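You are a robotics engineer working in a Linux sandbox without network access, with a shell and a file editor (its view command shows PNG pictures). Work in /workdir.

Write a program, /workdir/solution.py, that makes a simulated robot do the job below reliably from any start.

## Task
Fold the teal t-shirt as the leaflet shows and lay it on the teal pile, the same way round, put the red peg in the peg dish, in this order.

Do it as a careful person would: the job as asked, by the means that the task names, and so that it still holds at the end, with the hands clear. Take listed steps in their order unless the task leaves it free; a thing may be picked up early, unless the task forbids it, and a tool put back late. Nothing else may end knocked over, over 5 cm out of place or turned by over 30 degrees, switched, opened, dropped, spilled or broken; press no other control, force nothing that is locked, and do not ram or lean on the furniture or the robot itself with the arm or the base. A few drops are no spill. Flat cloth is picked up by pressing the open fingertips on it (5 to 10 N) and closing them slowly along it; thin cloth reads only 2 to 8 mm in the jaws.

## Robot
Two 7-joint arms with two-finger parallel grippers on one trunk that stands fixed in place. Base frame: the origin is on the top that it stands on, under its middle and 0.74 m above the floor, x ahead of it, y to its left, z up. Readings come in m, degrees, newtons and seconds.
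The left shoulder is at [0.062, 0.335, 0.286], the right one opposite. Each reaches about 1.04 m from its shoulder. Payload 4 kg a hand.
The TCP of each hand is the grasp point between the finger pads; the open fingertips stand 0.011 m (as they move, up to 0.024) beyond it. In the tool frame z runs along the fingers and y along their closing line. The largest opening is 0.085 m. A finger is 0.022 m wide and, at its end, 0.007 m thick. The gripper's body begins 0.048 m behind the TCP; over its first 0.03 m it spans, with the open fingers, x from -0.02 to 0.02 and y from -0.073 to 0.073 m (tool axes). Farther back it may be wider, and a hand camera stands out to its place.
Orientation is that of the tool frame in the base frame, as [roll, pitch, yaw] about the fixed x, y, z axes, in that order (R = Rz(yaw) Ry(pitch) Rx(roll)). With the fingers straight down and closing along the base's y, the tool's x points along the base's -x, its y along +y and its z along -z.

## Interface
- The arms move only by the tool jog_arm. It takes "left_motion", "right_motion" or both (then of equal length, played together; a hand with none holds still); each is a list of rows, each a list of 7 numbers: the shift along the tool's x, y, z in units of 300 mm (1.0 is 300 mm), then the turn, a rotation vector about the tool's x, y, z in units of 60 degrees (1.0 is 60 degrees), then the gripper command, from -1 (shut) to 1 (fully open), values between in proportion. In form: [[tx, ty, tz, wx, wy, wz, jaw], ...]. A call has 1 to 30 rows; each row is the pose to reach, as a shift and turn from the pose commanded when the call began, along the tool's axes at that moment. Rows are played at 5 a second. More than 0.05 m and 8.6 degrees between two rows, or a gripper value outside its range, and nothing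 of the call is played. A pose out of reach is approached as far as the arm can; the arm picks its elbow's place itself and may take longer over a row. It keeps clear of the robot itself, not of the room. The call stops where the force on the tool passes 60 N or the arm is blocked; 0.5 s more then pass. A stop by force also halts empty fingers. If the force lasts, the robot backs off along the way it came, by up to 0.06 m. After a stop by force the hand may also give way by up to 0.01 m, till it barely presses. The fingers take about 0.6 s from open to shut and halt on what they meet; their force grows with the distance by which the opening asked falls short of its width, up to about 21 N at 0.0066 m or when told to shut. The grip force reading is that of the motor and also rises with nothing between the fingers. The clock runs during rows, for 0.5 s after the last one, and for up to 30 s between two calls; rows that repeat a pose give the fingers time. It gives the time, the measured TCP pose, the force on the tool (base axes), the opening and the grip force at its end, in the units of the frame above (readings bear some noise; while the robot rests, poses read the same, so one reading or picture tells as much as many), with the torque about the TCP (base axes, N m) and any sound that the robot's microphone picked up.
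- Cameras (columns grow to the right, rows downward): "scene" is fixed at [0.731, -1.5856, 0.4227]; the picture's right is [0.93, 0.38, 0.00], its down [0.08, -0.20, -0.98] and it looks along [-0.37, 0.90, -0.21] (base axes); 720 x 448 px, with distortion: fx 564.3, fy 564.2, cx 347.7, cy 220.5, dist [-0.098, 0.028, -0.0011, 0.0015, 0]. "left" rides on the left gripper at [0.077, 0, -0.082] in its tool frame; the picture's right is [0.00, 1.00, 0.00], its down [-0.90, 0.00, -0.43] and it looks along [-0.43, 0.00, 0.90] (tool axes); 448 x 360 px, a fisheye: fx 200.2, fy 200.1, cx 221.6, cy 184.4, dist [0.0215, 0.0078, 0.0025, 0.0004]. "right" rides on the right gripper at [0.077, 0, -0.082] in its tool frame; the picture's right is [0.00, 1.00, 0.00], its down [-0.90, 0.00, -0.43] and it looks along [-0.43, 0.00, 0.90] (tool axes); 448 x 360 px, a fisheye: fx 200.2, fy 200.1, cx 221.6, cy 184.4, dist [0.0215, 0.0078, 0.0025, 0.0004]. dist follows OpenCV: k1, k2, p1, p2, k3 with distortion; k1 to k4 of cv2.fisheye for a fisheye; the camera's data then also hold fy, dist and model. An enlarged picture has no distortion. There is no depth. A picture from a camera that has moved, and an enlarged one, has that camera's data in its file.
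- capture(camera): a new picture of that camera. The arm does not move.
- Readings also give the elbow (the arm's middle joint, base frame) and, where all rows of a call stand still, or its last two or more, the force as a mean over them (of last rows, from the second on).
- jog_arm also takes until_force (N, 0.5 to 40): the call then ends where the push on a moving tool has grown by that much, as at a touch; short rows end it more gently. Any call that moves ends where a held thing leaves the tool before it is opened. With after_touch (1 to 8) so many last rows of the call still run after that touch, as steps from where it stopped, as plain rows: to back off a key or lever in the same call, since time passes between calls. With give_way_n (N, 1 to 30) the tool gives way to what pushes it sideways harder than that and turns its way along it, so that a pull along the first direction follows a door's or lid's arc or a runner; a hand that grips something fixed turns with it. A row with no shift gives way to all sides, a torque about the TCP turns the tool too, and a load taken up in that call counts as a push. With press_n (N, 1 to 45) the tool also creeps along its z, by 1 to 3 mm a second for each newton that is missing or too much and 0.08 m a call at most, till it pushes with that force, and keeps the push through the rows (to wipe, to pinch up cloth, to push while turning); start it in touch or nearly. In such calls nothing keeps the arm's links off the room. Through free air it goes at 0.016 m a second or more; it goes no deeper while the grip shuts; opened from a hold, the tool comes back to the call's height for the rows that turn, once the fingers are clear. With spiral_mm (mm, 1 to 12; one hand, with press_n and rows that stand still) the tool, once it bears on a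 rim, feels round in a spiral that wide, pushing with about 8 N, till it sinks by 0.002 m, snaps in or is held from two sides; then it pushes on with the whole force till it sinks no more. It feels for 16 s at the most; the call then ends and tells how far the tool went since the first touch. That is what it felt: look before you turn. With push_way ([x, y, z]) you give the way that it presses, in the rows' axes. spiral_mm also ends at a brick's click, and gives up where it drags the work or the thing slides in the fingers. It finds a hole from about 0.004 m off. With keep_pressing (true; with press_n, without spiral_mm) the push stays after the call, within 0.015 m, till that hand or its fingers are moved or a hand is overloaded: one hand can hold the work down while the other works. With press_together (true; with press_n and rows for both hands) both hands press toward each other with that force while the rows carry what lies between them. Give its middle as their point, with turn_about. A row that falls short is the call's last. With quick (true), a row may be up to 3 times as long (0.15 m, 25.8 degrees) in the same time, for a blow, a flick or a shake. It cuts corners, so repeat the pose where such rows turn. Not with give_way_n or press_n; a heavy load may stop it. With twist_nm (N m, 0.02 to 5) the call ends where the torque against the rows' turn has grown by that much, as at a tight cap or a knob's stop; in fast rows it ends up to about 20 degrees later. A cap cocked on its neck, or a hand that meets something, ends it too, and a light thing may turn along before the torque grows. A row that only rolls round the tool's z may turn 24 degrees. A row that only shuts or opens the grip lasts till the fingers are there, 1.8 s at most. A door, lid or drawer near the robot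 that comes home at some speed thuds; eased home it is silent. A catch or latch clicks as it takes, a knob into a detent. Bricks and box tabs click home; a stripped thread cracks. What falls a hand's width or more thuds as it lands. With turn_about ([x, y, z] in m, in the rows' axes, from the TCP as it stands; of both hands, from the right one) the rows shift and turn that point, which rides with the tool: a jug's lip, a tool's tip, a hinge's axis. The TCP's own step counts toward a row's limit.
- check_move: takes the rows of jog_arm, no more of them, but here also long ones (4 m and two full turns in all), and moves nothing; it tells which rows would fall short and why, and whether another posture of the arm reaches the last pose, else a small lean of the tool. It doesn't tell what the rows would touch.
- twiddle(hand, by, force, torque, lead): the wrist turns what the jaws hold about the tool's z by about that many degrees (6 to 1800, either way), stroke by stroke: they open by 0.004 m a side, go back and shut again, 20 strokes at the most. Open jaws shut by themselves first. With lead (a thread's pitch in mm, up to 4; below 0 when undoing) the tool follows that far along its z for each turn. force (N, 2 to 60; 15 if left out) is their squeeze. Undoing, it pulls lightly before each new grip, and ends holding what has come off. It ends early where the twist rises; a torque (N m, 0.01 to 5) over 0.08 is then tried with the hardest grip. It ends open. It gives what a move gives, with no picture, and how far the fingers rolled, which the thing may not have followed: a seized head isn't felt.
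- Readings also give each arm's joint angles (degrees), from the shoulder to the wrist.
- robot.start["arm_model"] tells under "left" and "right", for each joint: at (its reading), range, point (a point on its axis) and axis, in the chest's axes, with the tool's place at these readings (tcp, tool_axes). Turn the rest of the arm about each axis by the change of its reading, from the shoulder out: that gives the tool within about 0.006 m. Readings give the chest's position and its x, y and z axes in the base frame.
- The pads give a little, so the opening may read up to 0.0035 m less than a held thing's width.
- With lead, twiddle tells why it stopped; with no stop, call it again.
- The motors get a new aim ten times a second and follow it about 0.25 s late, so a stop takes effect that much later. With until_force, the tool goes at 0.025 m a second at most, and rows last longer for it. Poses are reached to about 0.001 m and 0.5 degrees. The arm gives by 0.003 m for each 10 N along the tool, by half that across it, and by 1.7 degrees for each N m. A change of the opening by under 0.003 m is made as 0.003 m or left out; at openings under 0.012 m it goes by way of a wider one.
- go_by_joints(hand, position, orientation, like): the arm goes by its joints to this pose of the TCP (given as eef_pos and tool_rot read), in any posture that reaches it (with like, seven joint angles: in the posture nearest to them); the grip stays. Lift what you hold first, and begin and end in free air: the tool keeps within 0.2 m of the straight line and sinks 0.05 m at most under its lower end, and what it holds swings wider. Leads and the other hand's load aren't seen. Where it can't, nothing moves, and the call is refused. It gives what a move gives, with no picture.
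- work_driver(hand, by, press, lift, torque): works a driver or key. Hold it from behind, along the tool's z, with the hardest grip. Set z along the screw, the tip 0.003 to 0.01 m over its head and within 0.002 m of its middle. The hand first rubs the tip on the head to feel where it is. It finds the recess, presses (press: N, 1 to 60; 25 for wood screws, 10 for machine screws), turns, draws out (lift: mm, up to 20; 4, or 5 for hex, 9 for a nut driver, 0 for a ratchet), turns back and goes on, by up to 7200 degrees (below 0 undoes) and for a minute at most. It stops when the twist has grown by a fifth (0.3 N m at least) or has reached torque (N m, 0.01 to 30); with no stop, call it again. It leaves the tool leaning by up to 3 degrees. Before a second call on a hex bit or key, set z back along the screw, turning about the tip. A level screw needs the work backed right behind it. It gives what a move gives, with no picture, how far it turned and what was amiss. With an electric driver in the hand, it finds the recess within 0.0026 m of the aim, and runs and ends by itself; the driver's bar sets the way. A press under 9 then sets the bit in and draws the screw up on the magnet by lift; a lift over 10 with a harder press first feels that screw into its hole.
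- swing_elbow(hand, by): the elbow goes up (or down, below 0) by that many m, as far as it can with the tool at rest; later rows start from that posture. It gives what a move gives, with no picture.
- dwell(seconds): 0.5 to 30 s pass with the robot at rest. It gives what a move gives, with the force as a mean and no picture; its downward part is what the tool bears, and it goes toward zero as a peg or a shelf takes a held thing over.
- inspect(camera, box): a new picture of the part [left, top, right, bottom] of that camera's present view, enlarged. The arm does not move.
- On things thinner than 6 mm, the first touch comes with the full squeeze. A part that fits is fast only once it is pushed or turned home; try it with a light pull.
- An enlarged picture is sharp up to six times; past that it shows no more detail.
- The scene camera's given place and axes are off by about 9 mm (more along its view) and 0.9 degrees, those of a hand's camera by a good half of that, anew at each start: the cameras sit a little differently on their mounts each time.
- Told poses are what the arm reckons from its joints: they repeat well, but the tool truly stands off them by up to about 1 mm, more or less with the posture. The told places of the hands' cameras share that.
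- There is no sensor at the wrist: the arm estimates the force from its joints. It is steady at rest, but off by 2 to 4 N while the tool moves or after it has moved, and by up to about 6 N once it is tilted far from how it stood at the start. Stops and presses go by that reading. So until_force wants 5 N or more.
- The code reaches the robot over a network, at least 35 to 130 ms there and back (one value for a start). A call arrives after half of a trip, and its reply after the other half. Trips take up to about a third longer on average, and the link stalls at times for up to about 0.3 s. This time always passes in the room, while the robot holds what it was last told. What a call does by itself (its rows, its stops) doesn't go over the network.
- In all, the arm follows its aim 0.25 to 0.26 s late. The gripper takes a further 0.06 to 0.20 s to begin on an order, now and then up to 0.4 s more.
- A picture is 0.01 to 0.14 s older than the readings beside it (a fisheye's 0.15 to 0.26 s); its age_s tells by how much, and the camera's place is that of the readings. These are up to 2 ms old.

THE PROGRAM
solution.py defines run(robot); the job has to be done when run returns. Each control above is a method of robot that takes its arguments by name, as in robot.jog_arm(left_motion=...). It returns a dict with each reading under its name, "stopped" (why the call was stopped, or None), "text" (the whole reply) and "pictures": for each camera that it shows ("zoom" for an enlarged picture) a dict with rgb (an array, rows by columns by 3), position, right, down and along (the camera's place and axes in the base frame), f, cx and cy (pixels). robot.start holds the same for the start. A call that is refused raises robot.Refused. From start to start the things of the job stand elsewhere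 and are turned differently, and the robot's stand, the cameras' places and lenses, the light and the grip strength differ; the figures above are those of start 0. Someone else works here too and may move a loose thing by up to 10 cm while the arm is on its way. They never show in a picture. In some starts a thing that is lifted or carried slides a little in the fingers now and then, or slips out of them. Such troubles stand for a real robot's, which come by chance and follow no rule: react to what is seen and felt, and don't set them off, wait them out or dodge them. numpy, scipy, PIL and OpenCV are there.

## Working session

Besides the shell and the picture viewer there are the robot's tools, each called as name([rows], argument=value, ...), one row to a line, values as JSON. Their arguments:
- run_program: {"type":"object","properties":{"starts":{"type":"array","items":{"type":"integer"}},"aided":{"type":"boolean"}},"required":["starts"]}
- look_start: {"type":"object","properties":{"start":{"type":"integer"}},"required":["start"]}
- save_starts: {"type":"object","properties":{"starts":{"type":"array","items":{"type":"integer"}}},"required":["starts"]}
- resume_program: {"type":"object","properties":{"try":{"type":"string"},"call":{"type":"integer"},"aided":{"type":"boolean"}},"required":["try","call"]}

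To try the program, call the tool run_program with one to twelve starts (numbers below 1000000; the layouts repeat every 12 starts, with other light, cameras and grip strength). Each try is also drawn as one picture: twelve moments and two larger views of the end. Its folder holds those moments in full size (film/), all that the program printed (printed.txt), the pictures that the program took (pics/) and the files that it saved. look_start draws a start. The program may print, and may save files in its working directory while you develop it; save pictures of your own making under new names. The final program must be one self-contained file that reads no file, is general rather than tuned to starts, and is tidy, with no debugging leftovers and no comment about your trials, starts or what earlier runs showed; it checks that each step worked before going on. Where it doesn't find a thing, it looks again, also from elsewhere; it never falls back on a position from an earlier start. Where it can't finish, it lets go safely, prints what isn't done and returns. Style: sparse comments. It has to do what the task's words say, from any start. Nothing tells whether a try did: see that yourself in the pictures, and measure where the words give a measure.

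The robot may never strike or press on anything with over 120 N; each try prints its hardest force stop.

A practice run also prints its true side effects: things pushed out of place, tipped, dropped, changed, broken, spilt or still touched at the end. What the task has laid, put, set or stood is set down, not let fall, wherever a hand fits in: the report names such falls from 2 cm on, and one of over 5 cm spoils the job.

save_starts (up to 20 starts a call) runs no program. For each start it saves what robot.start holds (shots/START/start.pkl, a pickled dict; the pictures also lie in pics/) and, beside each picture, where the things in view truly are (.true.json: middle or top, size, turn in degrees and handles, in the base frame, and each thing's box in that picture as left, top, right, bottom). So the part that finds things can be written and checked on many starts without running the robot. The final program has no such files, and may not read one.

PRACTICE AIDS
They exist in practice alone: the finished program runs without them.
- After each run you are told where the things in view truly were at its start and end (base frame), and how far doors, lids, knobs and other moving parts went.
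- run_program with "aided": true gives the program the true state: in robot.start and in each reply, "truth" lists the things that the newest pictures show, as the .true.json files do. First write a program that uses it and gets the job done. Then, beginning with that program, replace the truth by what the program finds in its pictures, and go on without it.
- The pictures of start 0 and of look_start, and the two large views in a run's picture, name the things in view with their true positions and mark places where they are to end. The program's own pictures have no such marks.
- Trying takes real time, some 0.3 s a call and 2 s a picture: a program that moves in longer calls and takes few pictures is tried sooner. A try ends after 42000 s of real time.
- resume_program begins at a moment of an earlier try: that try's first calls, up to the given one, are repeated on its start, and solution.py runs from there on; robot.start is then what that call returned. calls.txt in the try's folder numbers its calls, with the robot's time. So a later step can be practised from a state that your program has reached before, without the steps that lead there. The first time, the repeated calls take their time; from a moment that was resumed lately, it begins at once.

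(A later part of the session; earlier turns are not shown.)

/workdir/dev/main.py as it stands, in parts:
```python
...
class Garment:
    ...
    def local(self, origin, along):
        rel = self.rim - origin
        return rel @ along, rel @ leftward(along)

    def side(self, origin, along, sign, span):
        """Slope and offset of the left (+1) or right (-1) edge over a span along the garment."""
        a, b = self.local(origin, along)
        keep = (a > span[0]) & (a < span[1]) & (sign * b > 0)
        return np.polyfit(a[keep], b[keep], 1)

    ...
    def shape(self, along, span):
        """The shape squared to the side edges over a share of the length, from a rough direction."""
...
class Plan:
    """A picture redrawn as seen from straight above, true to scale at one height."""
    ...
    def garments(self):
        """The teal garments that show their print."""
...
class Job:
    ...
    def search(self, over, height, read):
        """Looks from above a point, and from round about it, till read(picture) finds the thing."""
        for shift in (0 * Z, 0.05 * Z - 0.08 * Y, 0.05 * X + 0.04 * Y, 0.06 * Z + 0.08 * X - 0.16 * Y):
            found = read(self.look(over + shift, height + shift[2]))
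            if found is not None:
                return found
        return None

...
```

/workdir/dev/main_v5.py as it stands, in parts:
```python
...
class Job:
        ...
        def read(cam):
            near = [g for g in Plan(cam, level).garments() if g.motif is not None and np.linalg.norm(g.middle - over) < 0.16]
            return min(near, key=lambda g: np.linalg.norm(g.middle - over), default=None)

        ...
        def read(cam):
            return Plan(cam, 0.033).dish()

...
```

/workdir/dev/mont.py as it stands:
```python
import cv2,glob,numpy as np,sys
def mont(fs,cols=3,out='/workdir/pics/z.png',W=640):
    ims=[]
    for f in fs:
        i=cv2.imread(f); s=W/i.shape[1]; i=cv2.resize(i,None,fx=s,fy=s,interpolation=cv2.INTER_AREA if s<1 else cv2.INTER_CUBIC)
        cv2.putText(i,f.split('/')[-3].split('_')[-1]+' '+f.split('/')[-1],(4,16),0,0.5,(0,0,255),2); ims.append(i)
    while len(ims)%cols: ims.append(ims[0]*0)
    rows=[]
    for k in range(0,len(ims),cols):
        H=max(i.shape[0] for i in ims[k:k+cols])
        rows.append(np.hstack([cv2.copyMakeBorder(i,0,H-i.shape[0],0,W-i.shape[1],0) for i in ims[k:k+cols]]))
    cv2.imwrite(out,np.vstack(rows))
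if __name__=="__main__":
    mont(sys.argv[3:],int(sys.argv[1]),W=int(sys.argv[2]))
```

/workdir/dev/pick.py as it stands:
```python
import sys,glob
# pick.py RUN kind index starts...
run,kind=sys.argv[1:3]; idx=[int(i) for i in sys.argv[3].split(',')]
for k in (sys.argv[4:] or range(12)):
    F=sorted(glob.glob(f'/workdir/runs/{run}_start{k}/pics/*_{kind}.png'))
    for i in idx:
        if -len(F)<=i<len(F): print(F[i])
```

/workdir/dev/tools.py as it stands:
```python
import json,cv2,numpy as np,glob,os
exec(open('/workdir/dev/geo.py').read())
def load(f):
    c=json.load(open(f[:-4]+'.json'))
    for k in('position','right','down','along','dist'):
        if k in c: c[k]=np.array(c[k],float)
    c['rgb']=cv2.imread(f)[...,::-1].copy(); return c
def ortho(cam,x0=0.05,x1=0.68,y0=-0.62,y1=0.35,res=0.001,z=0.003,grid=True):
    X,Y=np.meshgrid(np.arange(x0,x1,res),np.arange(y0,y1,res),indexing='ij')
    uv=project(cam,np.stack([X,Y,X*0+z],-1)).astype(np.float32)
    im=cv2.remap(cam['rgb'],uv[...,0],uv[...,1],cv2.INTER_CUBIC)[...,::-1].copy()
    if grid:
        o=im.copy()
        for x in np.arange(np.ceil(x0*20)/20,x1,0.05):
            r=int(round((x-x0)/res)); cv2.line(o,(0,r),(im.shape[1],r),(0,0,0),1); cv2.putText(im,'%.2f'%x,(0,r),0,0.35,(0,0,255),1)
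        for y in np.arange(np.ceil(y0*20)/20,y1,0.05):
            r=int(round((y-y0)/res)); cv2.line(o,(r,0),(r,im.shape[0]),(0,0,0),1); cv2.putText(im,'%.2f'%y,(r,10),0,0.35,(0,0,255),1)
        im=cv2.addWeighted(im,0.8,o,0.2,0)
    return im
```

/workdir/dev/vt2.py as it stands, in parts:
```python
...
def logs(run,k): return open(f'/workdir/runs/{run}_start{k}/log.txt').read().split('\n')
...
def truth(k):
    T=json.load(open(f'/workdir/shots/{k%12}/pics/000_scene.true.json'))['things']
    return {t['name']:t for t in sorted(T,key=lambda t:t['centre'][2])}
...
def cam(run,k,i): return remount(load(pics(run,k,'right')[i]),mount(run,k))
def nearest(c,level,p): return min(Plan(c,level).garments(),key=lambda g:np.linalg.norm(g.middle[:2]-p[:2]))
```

```bash
cd /workdir/dev; python3 mont.py 4 400 $(python3 pick.py 013 zoom -2 $(seq 12 23)); cp ../pics/z.png ../pics/top.png; python3 mont.py 3 560 $(python3 pick.py 013 zoom -1 $(seq 12 23)); cp ../pics/z.png ../pics/side.png; for k in $(seq 12 23); do echo "== $k"; grep -E "^(spill|overhang|dish|SHORT|STOP|tilt|grip score)" ../runs/013_start$k/log.txt | cut -c1-160 | tr '\n' ';'; echo; done
```

```text
== 12
spill [0, 0, 0, 0];spill [32, 0, 0, 0];spill [134, 0, 0, 0];tilt 28;overhang 0.010847912189762637 0.004289183772824029 -0.0030279871861461187;grip score 0.02096573622762283;dish [0.0695 0.1775 0.    ] slide -0.0006338444398187038;STOP stopped in row 11 (right hand): the force on the tool changed by as much as was asked; the commanded pose now lies on the row's line, as far along as the t;
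== 13
spill [39, 39, 39, 39];spill [98, 67, 42, 18];spill [58, 0, 0, 0];tilt 30;overhang 0.007291435090584775 0.006021883187693228 -0.003911914013494075;grip score 0.02098742360968788;dish [0.183  0.1991 0.    ] slide -0.0014811354145317576;STOP stopped in row 11 (right hand): the force on the tool changed by as much as was asked; the commanded pose now lies on the row's line, as far along as the t;
== 14
spill [0, 0, 0, 0];spill [53, 36, 28, 20];spill [209, 0, 0, 0];tilt 12;overhang 0.00493385616662588 0.005401489319748237 -0.005173123331928917;grip score 0.020940835117691275;dish [0.1628 0.1546 0.    ] slide 0.0003388646947069876;STOP stopped in row 11 (right hand): the force on the tool changed by as much as was asked; the commanded pose now lies on the row's line, as far along as the t;
== 15
spill [194, 53, 0, 0];spill [4, 0, 0, 0];spill [18, 0, 0, 0];tilt 28;overhang 0.009099438307298868 0.0043890896956328695 -0.004770507773511279;grip score 0.020971547184967645;dish [0.0955 0.1515 0.    ] slide 0.0013026534605522777;STOP stopped in row 11 (right hand): the force on the tool changed by as much as was asked; the commanded pose now lies on the row's line, as far along as the t;
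== 16
spill [0, 0, 0, 0];spill [16, 0, 0, 0];spill [438, 0, 0, 0];tilt 30;overhang 0.003299037656876558 0.001898185828056731 0.0011067311991589718;grip score 0.005062263063126314;dish [0.0669 0.1925 0.    ] slide 0.0034677353799986294;STOP stopped in row 11 (right hand): the force on the tool changed by as much as was asked; the commanded pose now lies on the row's line, as far along as the t;
== 17
spill [0, 0, 0, 0];spill [0, 0, 0, 0];spill [60, 3, 0, 0];tilt 30;overhang 0.017818437053810476 0.0032545490327282045 -0.00015877905301399405;grip score 0.01971285979457288;dish [0.0993 0.1494 0.    ] slide -0.0004312926945156323;STOP stopped in row 11 (right hand): the force on the tool changed by as much as was asked; the commanded pose now lies on the row's line, as far along as the t;
== 18
spill [0, 0, 0, 0];spill [6, 0, 0, 0];spill [88, 0, 0, 0];tilt 28;overhang 0.011483653256315007 0.0024531940944386987 0.003304057487153478;grip score 0.020517207962585812;dish [0.1989 0.235  0.    ] slide -0.002746135438921174;STOP stopped in row 11 (right hand): the force on the tool changed by as much as was asked; the commanded pose now lies on the row's line, as far along as the t;
== 19
spill [0, 0, 0, 0];spill [0, 0, 0, 0];spill [36, 0, 0, 0];tilt 24;overhang 0.015836748230386888 0.0032956125649076518 -0.0026661810414555583;grip score 0.01980295758647909;dish [0.2194 0.1714 0.    ] slide -0.001074099069029888;STOP stopped in row 11 (right hand): the force on the tool changed by as much as was asked; the commanded pose now lies on the row's line, as far along as the t;
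== 20
spill [0, 0, 0, 0];spill [0, 0, 0, 0];spill [550, 93, 18, 0];tilt 30;overhang 0.010514690774324972 0.003179307651526797 -0.002906514993791585;grip score 0.015161349576249256;dish [0.0513 0.1671 0.    ] slide -0.0028894170925255064;STOP stopped in row 11 (right hand): the force on the tool changed by as much as was asked; the commanded pose now lies on the row's line, as far along as the t;
== 21
spill [0, 0, 0, 0];spill [6, 0, 0, 0];spill [0, 0, 0, 0];tilt 30;overhang 0.011753193646910493 0.0013369663869129689 0.0015835370766558443;grip score 0.02089783694310548;dish [0.0835 0.1295 0.    ] slide 0.0022617731282455963;STOP stopped in row 11 (right hand): the force on the tool changed by as much as was asked; the commanded pose now lies on the row's line, as far along as the t;
== 22
spill [0, 0, 0, 0];spill [13, 0, 0, 0];spill [212, 5, 0, 0];tilt 30;overhang 0.001417683128402611 0.0029231133006463184 -0.0030563353381560764;grip score 0.01804858513063351;dish [0.1718 0.187  0.    ] slide 0.004407916180498073;STOP stopped in row 11 (right hand): the force on the tool changed by as much as was asked; the commanded pose now lies on the row's line, as far along as the t;
== 23
spill [0, 0, 0, 0];spill [0, 0, 0, 0];spill [12, 0, 0, 0];tilt 18;overhang 0.011577354072026716 0.00273253640358051 -0.00444488936392364;grip score 0.018199860185933975;dish [0.1671 0.1701 0.    ] slide 5.0164501958077645e-05;STOP stopped in row 11 (right hand): the force on the tool changed by as much as was asked; the commanded pose now lies on the row's line, as far along as the t;
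```

View /workdir/pics/top.png

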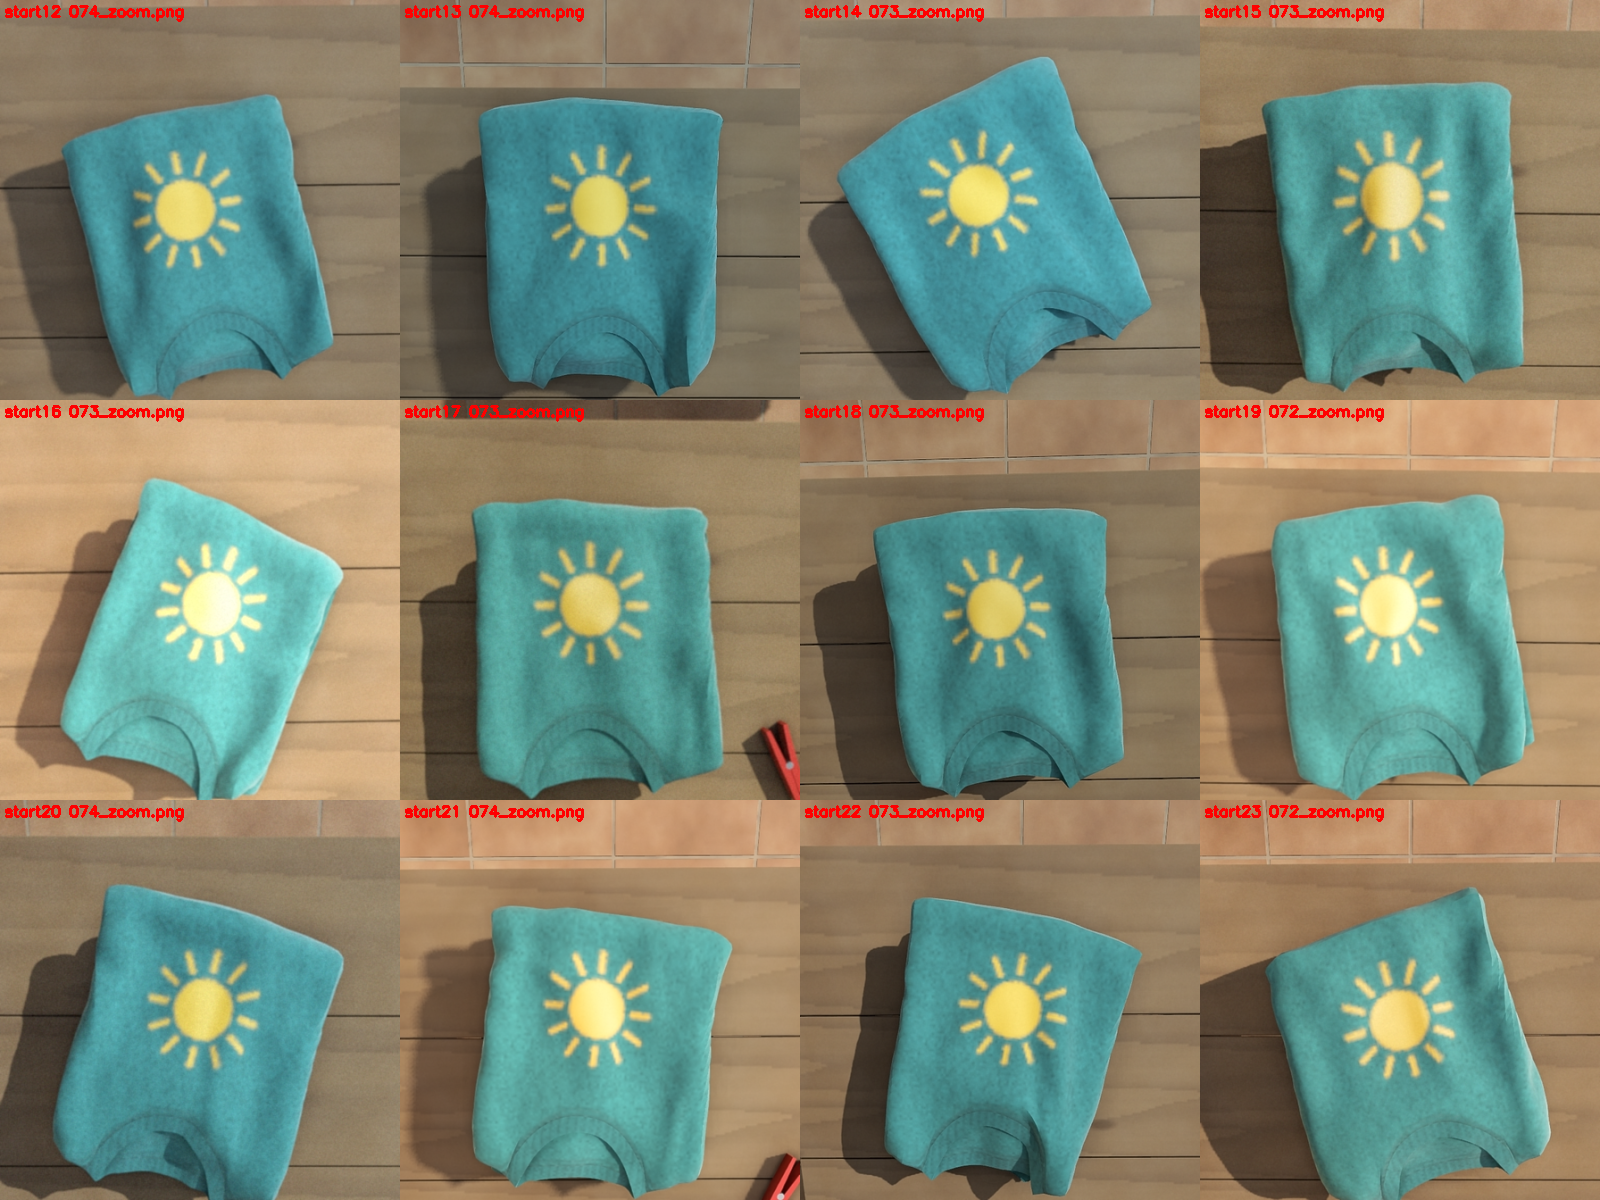

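View /workdir/pics/side.png

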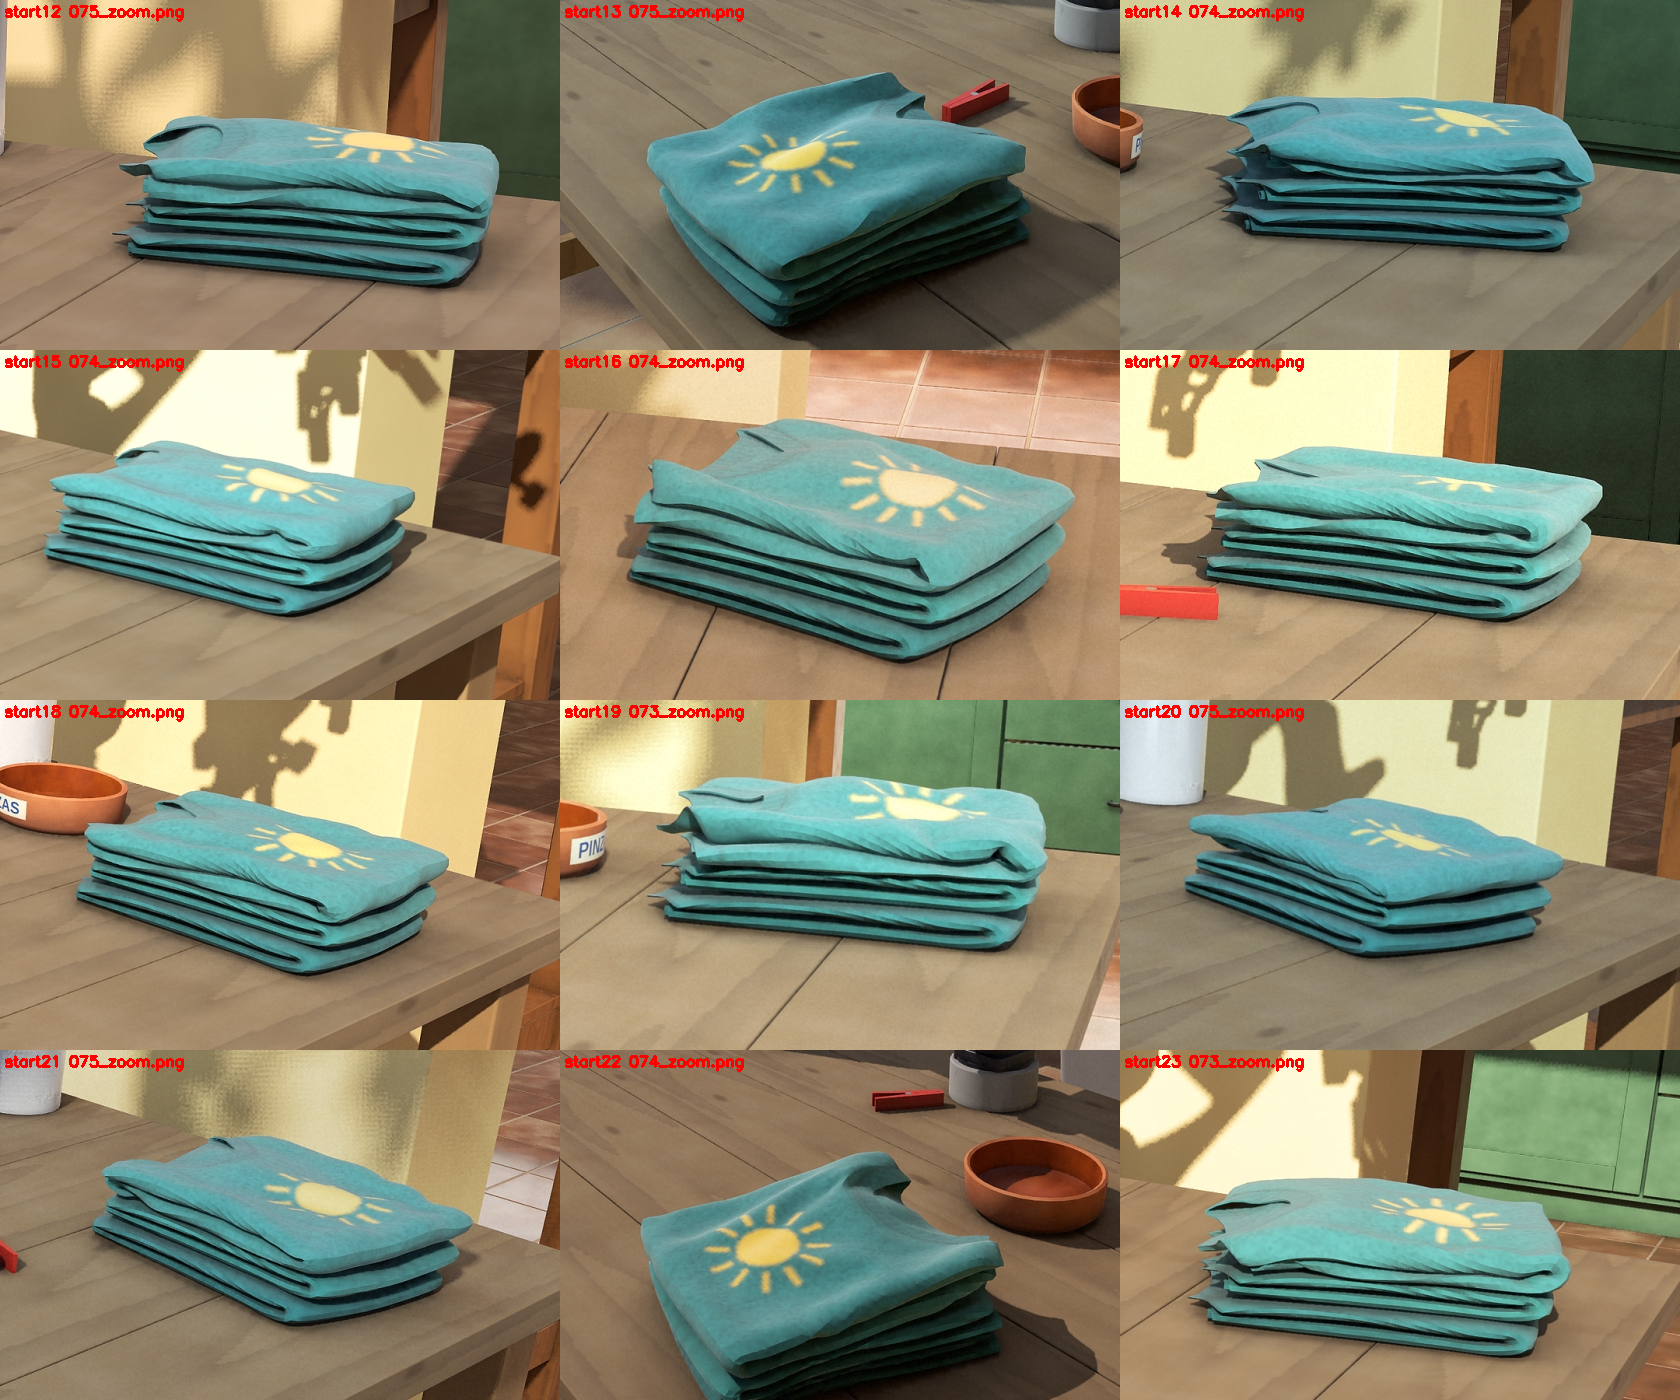

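```bash
cd /workdir/dev; ls ../runs/013_start12/pics | grep png | tr '\n' ' '; echo; cat ../runs/013_start12/calls.txt | cut -c1-110 | tail -45; sed -n 318,357p main.py
```

```text
000_left.png 000_right.png 000_scene.png 004_right.png 008_right.png 011_right.png 013_right.png 015_right.png 018_right.png 029_right.png 030_zoom.png 031_zoom.png 033_right.png 045_right.png 046_zoom.png 047_zoom.png 051_right.png 055_right.png 061_right.png 064_zoom.png 073_right.png 074_zoom.png 075_zoom.png 077_right.png 079_right.png 082_right.png 089_right.png 090_right.png 098_right.png 
34 72.5 s capture
35 72.8 s inspect
36 72.9 s inspect
37 75.2 s jog_arm
38 77.9 s jog_arm
39 78.0 s capture
40 81.1 s jog_arm
41 85.7 s jog_arm
42 85.7 s capture
43 87.4 s jog_arm
44 90.4 s jog_arm
45 92.9 s jog_arm
46 96.3 s jog_arm
47 96.3 s capture
48 100.3 s jog_arm
49 100.3 s inspect
50 102.3 s jog_arm
51 105.0 s jog_arm
52 107.0 s jog_arm
53 108.3 s jog_arm
54 111.8 s jog_arm
55 113.3 s jog_arm
56 113.3 s capture
57 113.6 s inspect
58 113.7 s inspect
59 116.4 s jog_arm
60 116.5 s capture
61 117.8 s jog_arm
62 117.8 s capture
63 120.0 s jog_arm
64 120.0 s capture
65 121.3 s jog_arm
66 123.7 s jog_arm
67 125.1 s jog_arm
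68 126.9 s jog_arm
69 128.5 s jog_arm
70 128.5 s capture
71 128.7 s capture
72 130.9 s jog_arm
73 133.7 s jog_arm
74 134.9 s jog_arm
75 136.7 s jog_arm
76 137.8 s jog_arm
77 139.2 s jog_arm
78 139.3 s capture
            if stopped and "until_force" in options:
                return True
            if stopped and not held - self.holding():
                raise Unfinished(stopped)
            paths = {hand: path[done:] for hand, path in paths.items()}
        return False

    def move(self, left=None, right=None, step=0.047, rest=0, **options):
        """Takes the hands through their waypoints together; a waypoint's missing parts are kept."""
        ways = {hand: way if isinstance(way, list) else [way] for hand, way in zip(HANDS, (left, right)) if way}
        paths = {hand: [self.pose(hand)] for hand in ways}
        for goals in zip(*ways.values()):
            legs = {}
            for hand, goal in zip(ways, goals):
                start = paths[hand][-1]
                goal = Pose(*(old if new is None else new for old, new in zip(start, goal)))
                legs[hand] = start, goal.place - start.place, (start.turn.inv() * goal.turn).as_rotvec(), goal.opening - start.opening
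            rows = int(max(max(np.linalg.norm(shift) / step, np.linalg.norm(turn) / 0.14) for _, shift, turn, _ in legs.values())) + 1
            for hand, (start, shift, turn, widen) in legs.items():
                paths[hand] += [Pose(start.place + shift * t, start.turn * Rot.from_rotvec(turn * t), start.opening + widen * t)
                                for t in np.arange(1, rows + 1) / rows]
        return self.play({hand: path[1:] + path[-1:] * rest for hand, path in paths.items()}, **options)

    def both(self, pose_at, waypoints, **options):
        self.move(**{hand: [pose_at(hand, *waypoint) for waypoint in waypoints] for hand in HANDS}, **options)

    def gather(self, grips, opening, force, thickness):
        """Presses the open fingertips on the cloth and shuts them slowly, one finger staying put."""
        self.move(**{hand: [tips_at(point + Z * (thickness + gap + lowest_corner(turn)), turn, opening) for gap in (0.04, 0.008, -0.002)]
                     for hand, (point, turn, _) in grips.items()})
        rows = round(opening / 0.005)
        paths = {hand: [] for hand in grips}
        for (hand, (point, turn, way)), share in product(grips.items(), np.minimum(np.arange(1, rows + 3) / rows, 1)):
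            left = opening * (1 - share)
            pose = tips_at(point + way * opening / 2 * share, turn, left)
            pose.place[2] = self.pose(hand).place[2] - 0.85 * (finger_length(left) - finger_length(opening)) * turn.apply(Z)[2]
            paths[hand].append(pose)
        self.play(paths, press_n=force)
        note(self, "shut")  #X
```

```bash
cd /workdir/dev; python3 mont.py 4 448 $(python3 pick.py 013 right 11 $(seq 12 23))
```

```text
(no output)
```

View /workdir/pics/z.png

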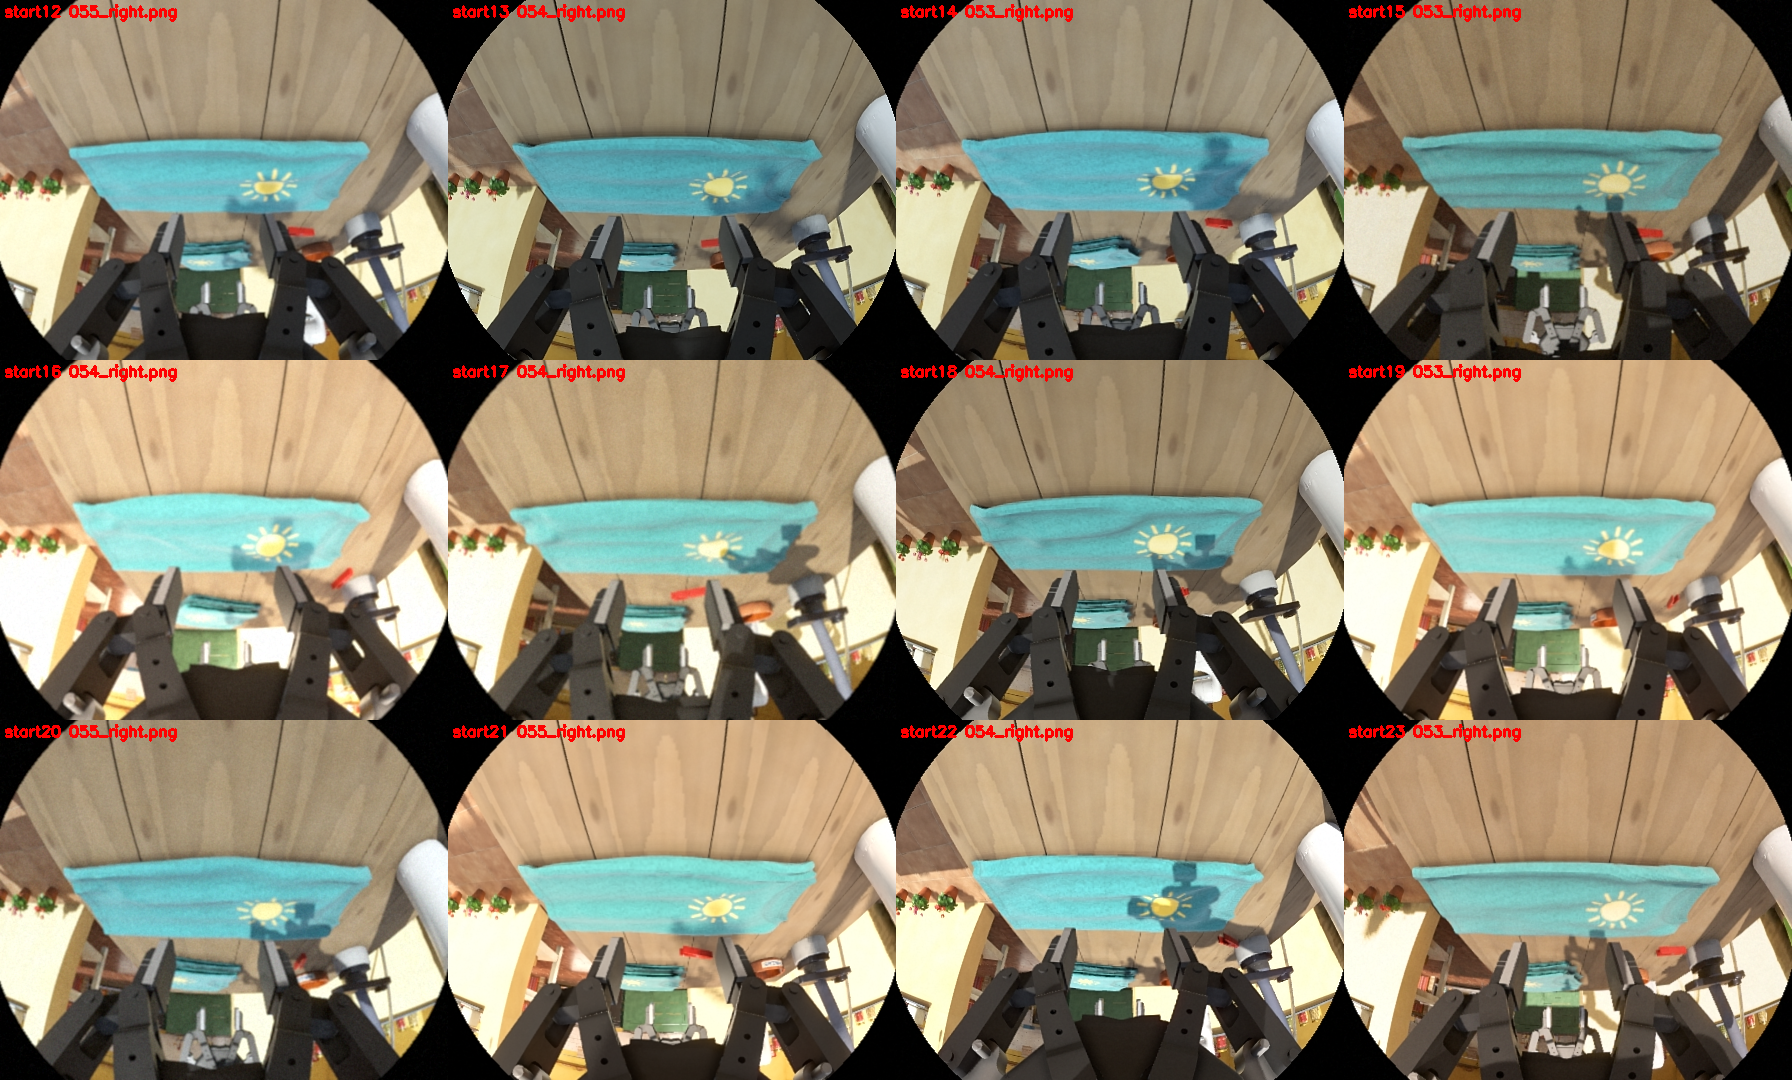

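```bash
cd /workdir/dev; python3 mont.py 4 448 $(python3 pick.py 013 right 12 $(seq 12 23))
```

```text
(no output)
```

View /workdir/pics/z.png

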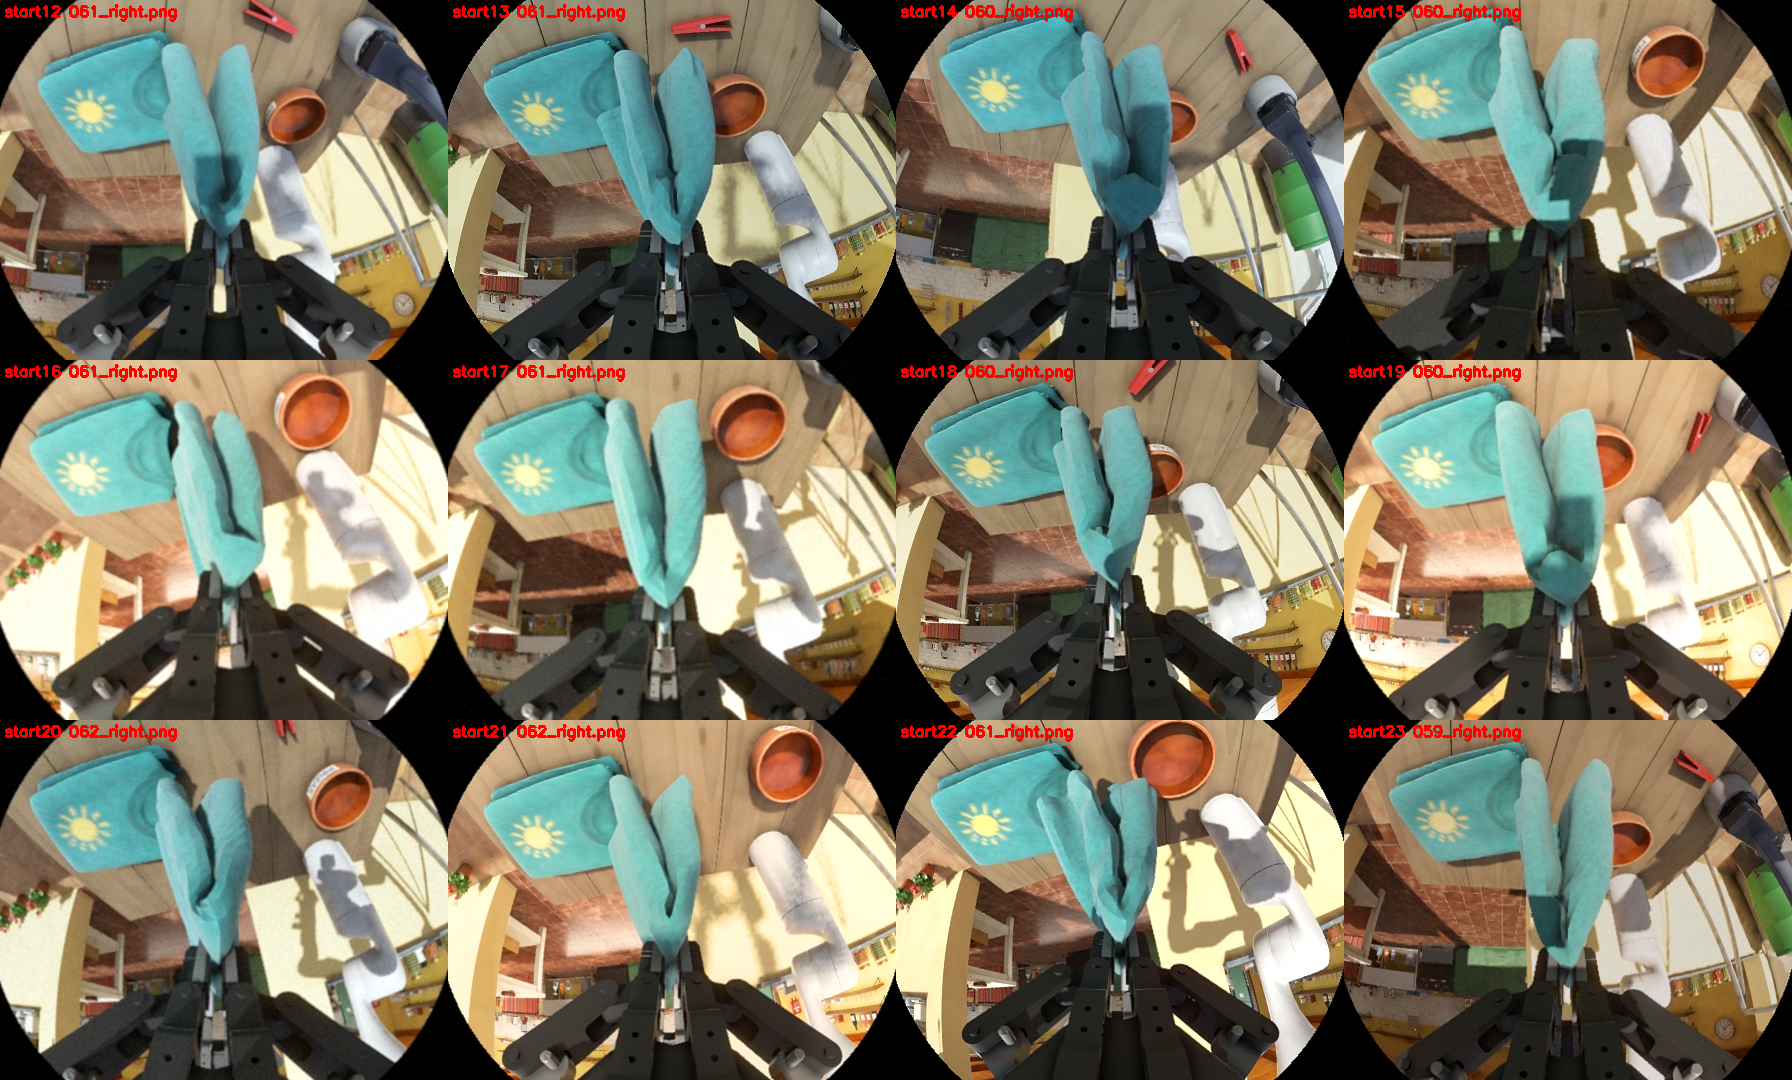

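```bash
cd /workdir/dev; cat vt2.py | head -50; cat fake.py | head -150
```

```text
import sys,glob,json,re; sys.path.insert(0,'/workdir/dev')
from tools import load, ortho
exec('\n'.join(l for l in open('/workdir/dev/main.py').read().split('\n')))
np.set_printoptions(precision=1,suppress=True,linewidth=220)
def pics(run,k,kind): return sorted(glob.glob(f'/workdir/runs/{run}_start{k}/pics/*_{kind}.png'))
def logs(run,k): return open(f'/workdir/runs/{run}_start{k}/log.txt').read().split('\n')
def mount(run,k): return np.array([float(x) for x in re.search(r'\[(.*?)\]',[l for l in logs(run,k) if l.startswith('mount')][0]).group(1).split()])
def truth(k):
    T=json.load(open(f'/workdir/shots/{k%12}/pics/000_scene.true.json'))['things']
    return {t['name']:t for t in sorted(T,key=lambda t:t['centre'][2])}
def prof(g,o,u,A):
    a,b=g.local(o,u); r=[]
    for s in(1,-1):
        r.append([ (np.max(s*b[abs(a-x)<0.004]) if (abs(a-x)<0.004).any() else 0) for x in A])
    return (np.array(r)*1e3).round().astype(int)
def cam(run,k,i): return remount(load(pics(run,k,'right')[i]),mount(run,k))
def nearest(c,level,p): return min(Plan(c,level).garments(),key=lambda g:np.linalg.norm(g.middle[:2]-p[:2]))
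# kinematic stand-in world: exercises the program's code paths only, no cloth physics
import sys,pickle,json,time,numpy as np,cv2
sys.path.insert(0,'/workdir/dev'); import kin
from scipy.spatial.transform import Rotation as Rot
def R2(a): a=np.radians(a); return np.array([[np.cos(a),-np.sin(a)],[np.sin(a),np.cos(a)]])
class Fake:
    class Refused(Exception): pass
    def __init__(s,k,trouble=(),verbose=False):
        s.start=pickle.load(open(f'/workdir/shots/{k}/start.pkl','rb')); s.trouble=set(trouble); s.v=verbose
        T={t['name']:t for t in sorted(json.load(open(f'/workdir/shots/{k%12}/pics/000_scene.true.json'))['things'],key=lambda t:t['centre'][2])}
        s.st={a:b for a,b in s.start.items() if a!='pictures'}; s.t=0; s.n=0
        sh=T['teal t-shirt']; s.neck=np.array(sh['neck'][:2]); h=np.mean(sh['own_corners'][:2],0)[:2]-s.neck; s.ang=np.degrees(np.arctan2(h[1],h[0]))
        s.side={1:None,-1:None}; s.onpile=False
        p=T['folded teal t-shirt']; s.pile=np.array(p['centre'][:2]); s.pang=p['yaw']-90
        s.peg=np.array(T['red peg']['centre'][:2]); s.pegang=T['red peg']['yaw']; s.dish=np.array(T['peg dish']['centre'][:2])
        s.hold={}; s.cmd={'left':0.085,'right':0.085}; s.first=None
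        v,u=np.indices((360,448)); c=s.start['pictures']['right']; x=(u-c['cx'])/c['f']; y=(v-c['cy'])/c['fy']; rd=np.maximum(np.hypot(x,y),1e-9); th=rd.copy()
        for _ in range(8): th=rd/np.polyval([*c['dist'][::-1],1],th*th)
        s.rays=np.stack([x/rd*np.sin(th),y/rd*np.sin(th),np.cos(th)],-1)
    def pose(s,h): return np.array(s.st[h+'_eef_pos']),Rot.from_euler('xyz',s.st[h+'_tool_rot'],degrees=True)
    def once(s,t):
        if t in s.trouble: s.trouble.remove(t); print('   trouble:',t); return True
    def jog_arm(s,left_motion=None,right_motion=None,**kw):
        M={h:m for h,m in(('left',left_motion),('right',right_motion)) if m}; json.dumps(M); s.n+=1
        P0={h:s.pose(h) for h in('left','right')}; n=len(next(iter(M.values()))); assert 1<=n<=30 and all(len(m)==n for m in M.values()); cur=dict(P0); s.st=dict(s.st); s.st['stopped']=None
        for i in range(n):
            for h,m in M.items():
                r=np.array(m[i]); p,R=P0[h]; q=(p+R.apply(r[:3]*0.3),R*Rot.from_rotvec(r[3:6]*60,degrees=True))
                if np.linalg.norm(q[0]-cur[h][0])>0.05 or np.degrees((cur[h][1].inv()*q[1]).magnitude())>8.6 or abs(r[6])>1: raise s.Refused('row too long')
                cur[h]=q; w=(r[6]+1)/2*0.085; tip=q[0]+q[1].apply([0,0,0.024])
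                s.st[h+'_eef_pos']=list(q[0]); s.st[h+'_tool_rot']=list(q[1].as_euler('xyz',degrees=True))
                if w<1e-6 and s.cmd[h]>1e-6:
                    if 'press_n' in kw:
                        if not(h=='left' and s.once('miss')): s.hold[h]='cloth'; s.first=tip
                    elif np.linalg.norm(tip[:2]-s.peg)<0.02 and tip[2]<0.02: s.hold[h]='peg'; s.rel=(q[1].inv().apply([*s.peg,0.008]-q[0]),q[1].inv().apply([*R2(s.pegang)[:,0],0]))
                if s.hold.get(h)=='peg':
                    if q[0][2]>0.1 and s.once('slide'): s.rel=(s.rel[0]+s.rel[1]*0.015,s.rel[1])
                    pp=q[0]+q[1].apply(s.rel[0]); s.peg=pp[:2]; s.pegz=pp[2]; d=q[1].apply(s.rel[1]); s.pegang=np.degrees(np.arctan2(d[1],d[0]))
                    if 'until_force' in kw and pp[2]<0.013: s.st['stopped']='touch'
                    if q[0][2]>0.12 and s.once('droppeg'): del s.hold[h]; s.st['stopped']='left the tool'
                if s.hold.get(h)=='cloth' and h=='right' and q[0][2]>0.1 and s.once('slip'): del s.hold[h]; s.st['stopped']='left the tool'; s.spoilt=True
                if w>0.01 and h in s.hold:
                    if s.hold.pop(h)=='cloth' and h=='left':
                        if s.__dict__.pop('spoilt',0): pass
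                        elif tip[1]>0: s.onpile=True
                        elif abs(s.first[1]-tip[1])>0.004:
                            g=1 if s.side[1] is None else -1; s.side[g]=0.087; s.ang=0; s.neck=np.array([tip[0]-0.053,tip[1]-g*0.06])
                s.cmd[h]=w; s.st[h+'_width']=max(w,{'cloth':0.005,'peg':0.0167,None:0}[s.hold.get(h)])
                if h=='right' and not s.hold and np.linalg.norm(tip[:2]-s.peg)<0.05 and tip[2]<0.15 and s.once('movepeg'): s.peg=s.peg+[0.05,-0.06]; s.pegang+=30
                if h=='right' and tip[2]<0.2 and tip[0]>0.5 and s.t>20 and s.once('moveshirt'): s.neck=s.neck+[0.0,-0.04]
                if s.hold.get(h)=='peg' and s.once('movedish'): s.dish=s.dish+[0.06,0.07]
            if s.v and (i==n-1 or i%6==5): kin.check(cur,f'  {s.n} {i:2d}')
            if s.st['stopped']: break
        s.t+=n*0.2+0.6; s.st['time_s']=s.t; s.st['text']=''; return s.st
    def capture(s,camera):
        c=dict(s.start['pictures']['right']); p,R=s.pose('right')
        c['position']=p+R.apply([0.077,0,-0.082]); c['right'],c['down'],c['along']=R.apply([[0,1,0],[-0.9029,0,-0.43],[-0.43,0,0.9029]])
        D=s.rays@np.array([c['right'],c['down'],c['along']]); D[...,2]=np.minimum(D[...,2],-1e-3); im=np.zeros((360,448,3),np.uint8)+np.uint8([160,135,100])
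        def loc(z,o,a): return np.moveaxis((c['position'][:2]+D[...,:2]*((z-c['position'][2])/D[...,2:])-o)@R2(a),-1,0)
        TEAL,SUN=(70,160,160),(240,210,90)
        if not s.onpile:
            a,b=loc(0.003,s.neck,s.ang); m=np.zeros(a.shape,bool)
            for g,w in s.side.items(): m|=(a>0)&(a<0.434)&(g*b>=0)&(g*b<(w or np.where(a<0.13,0.252,0.1665)))
            im[m]=TEAL; im[np.hypot(a-0.144,b)<0.025]=SUN
        a,b=loc(0.057 if s.onpile else 0.033,s.pile,s.pang); im[(a>-0.1)&(a<0.109)&(abs(b)<0.089)]=TEAL; im[np.hypot(a-0.043,b)<0.025]=SUN
        a,b=loc(0.033,s.dish,0); im[np.hypot(a,b)<0.06]=(190,80,40)
        a,b=loc(s.pegz-0.005 if 'peg' in s.hold.values() else 0.012,s.peg,s.pegang); im[(abs(a)<0.04)&(abs(b)<0.01)]=(230,60,60)
        c['rgb']=im; return {'pictures':{'right':c}}
    def go_by_joints(s,hand,position,orientation,like=None):
        s.st=dict(s.st); s.st[hand+'_eef_pos']=position; s.st[hand+'_tool_rot']=orientation; s.t+=8; return s.st
    def inspect(s,**k): return {}
if __name__=='__main__':
    import warnings; warnings.simplefilter('ignore')
    G={}; exec(compile(open('/workdir/solution.py').read(),'solution.py','exec'),G)
    for arg in sys.argv[1:]:
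        k,*tr=arg.split(','); f=Fake(int(k),[t for t in tr if t!='v'],'v' in tr); t=time.process_time(); G['run'](f)
        print(arg,'sim %.0f calls %d cpu %.1f'%(f.t,f.n,time.process_time()-t),'on pile',f.onpile,'peg-dish',(f.peg-f.dish).round(3),'held',f.hold,'unused',f.trouble)
```

```bash
cd /workdir/dev; cat > t2.py <<'E'
exec(open('vt2.py').read())
ims=[]
for k in range(12,24):
    T=truth(k); p=T['folded teal t-shirt']; c=np.array([*p['centre'][:2],0]); a=np.radians(p['yaw']-90); d=np.array([np.cos(a),np.sin(a),0])
    L=[l for l in logs('013',k) if l.startswith('mount')][0]; lev=float(re.search(r"'pile': array\(\[(.*?)\]",L).group(1).split(',')[2])
    g0=nearest(cam('013',k,10),lev,c); s0=g0.shape(d,(0.25,0.8))
    P=Plan(cam('013',k,12),lev,(g0.motif-0.2,g0.motif+0.2)); G=P.garments()
    out=[]
    for g in G:
        out.append(((g.motif-g0.motif)*1e3)[:2])
        for sg in(1,-1):
            out.append(round(float(np.degrees(g.side(g.motif,s0.along,sg,(-0.05,0.04))[0])),1))
        a_,b_=g.local(g.motif,s0.along); kp=(a_>0)&(abs(b_)<0.065); out.append(round(float(np.degrees(np.polyfit(b_[kp],a_[kp],1)[0])),1))
    print(k,round(lev,4),out)
    ims.append(((P.teal>0.045)*255).astype(np.uint8)[::-1,::-1])
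cv2.imwrite('../pics/z.png',np.vstack([np.hstack([cv2.resize(i,(400,400)) for i in ims[j:j+4]]) for j in(0,4,8)]))
E
python3 t2.py
```

```text
12 0.0334 [array([0.8, 1.3]), -3.2, 3.4, -1.4]
13 0.0335 [array([-0.7,  3.4]), -2.6, 2.9, -1.4]
14 0.0334 [array([-0.6,  1.4]), -2.5, 3.9, -1.3]
15 0.0336 [array([0.1, 0.6]), -3.8, 4.6, -1.7]
16 0.0332 [array([0. , 2.6]), -3.2, 4.0, -1.3]
17 0.0342 [array([0.8, 1.2]), -3.0, 4.7, -1.9]
18 0.0333 [array([-1.5,  0.6]), -4.0, 4.0, -1.9]
19 0.0338 [array([0.7, 1.5]), -3.4, 4.9, -2.1]
20 0.0348 [array([0.9, 1.9]), -2.5, 3.1, -1.2]
21 0.0331 [array([0.7, 3. ]), -3.3, 4.0, -1.9]
22 0.0324 [array([1.3, 2.9]), -2.3, 3.2, -1.3]
23 0.0353 [array([-0.9,  0.3]), -2.6, 4.4, -1.7]
```

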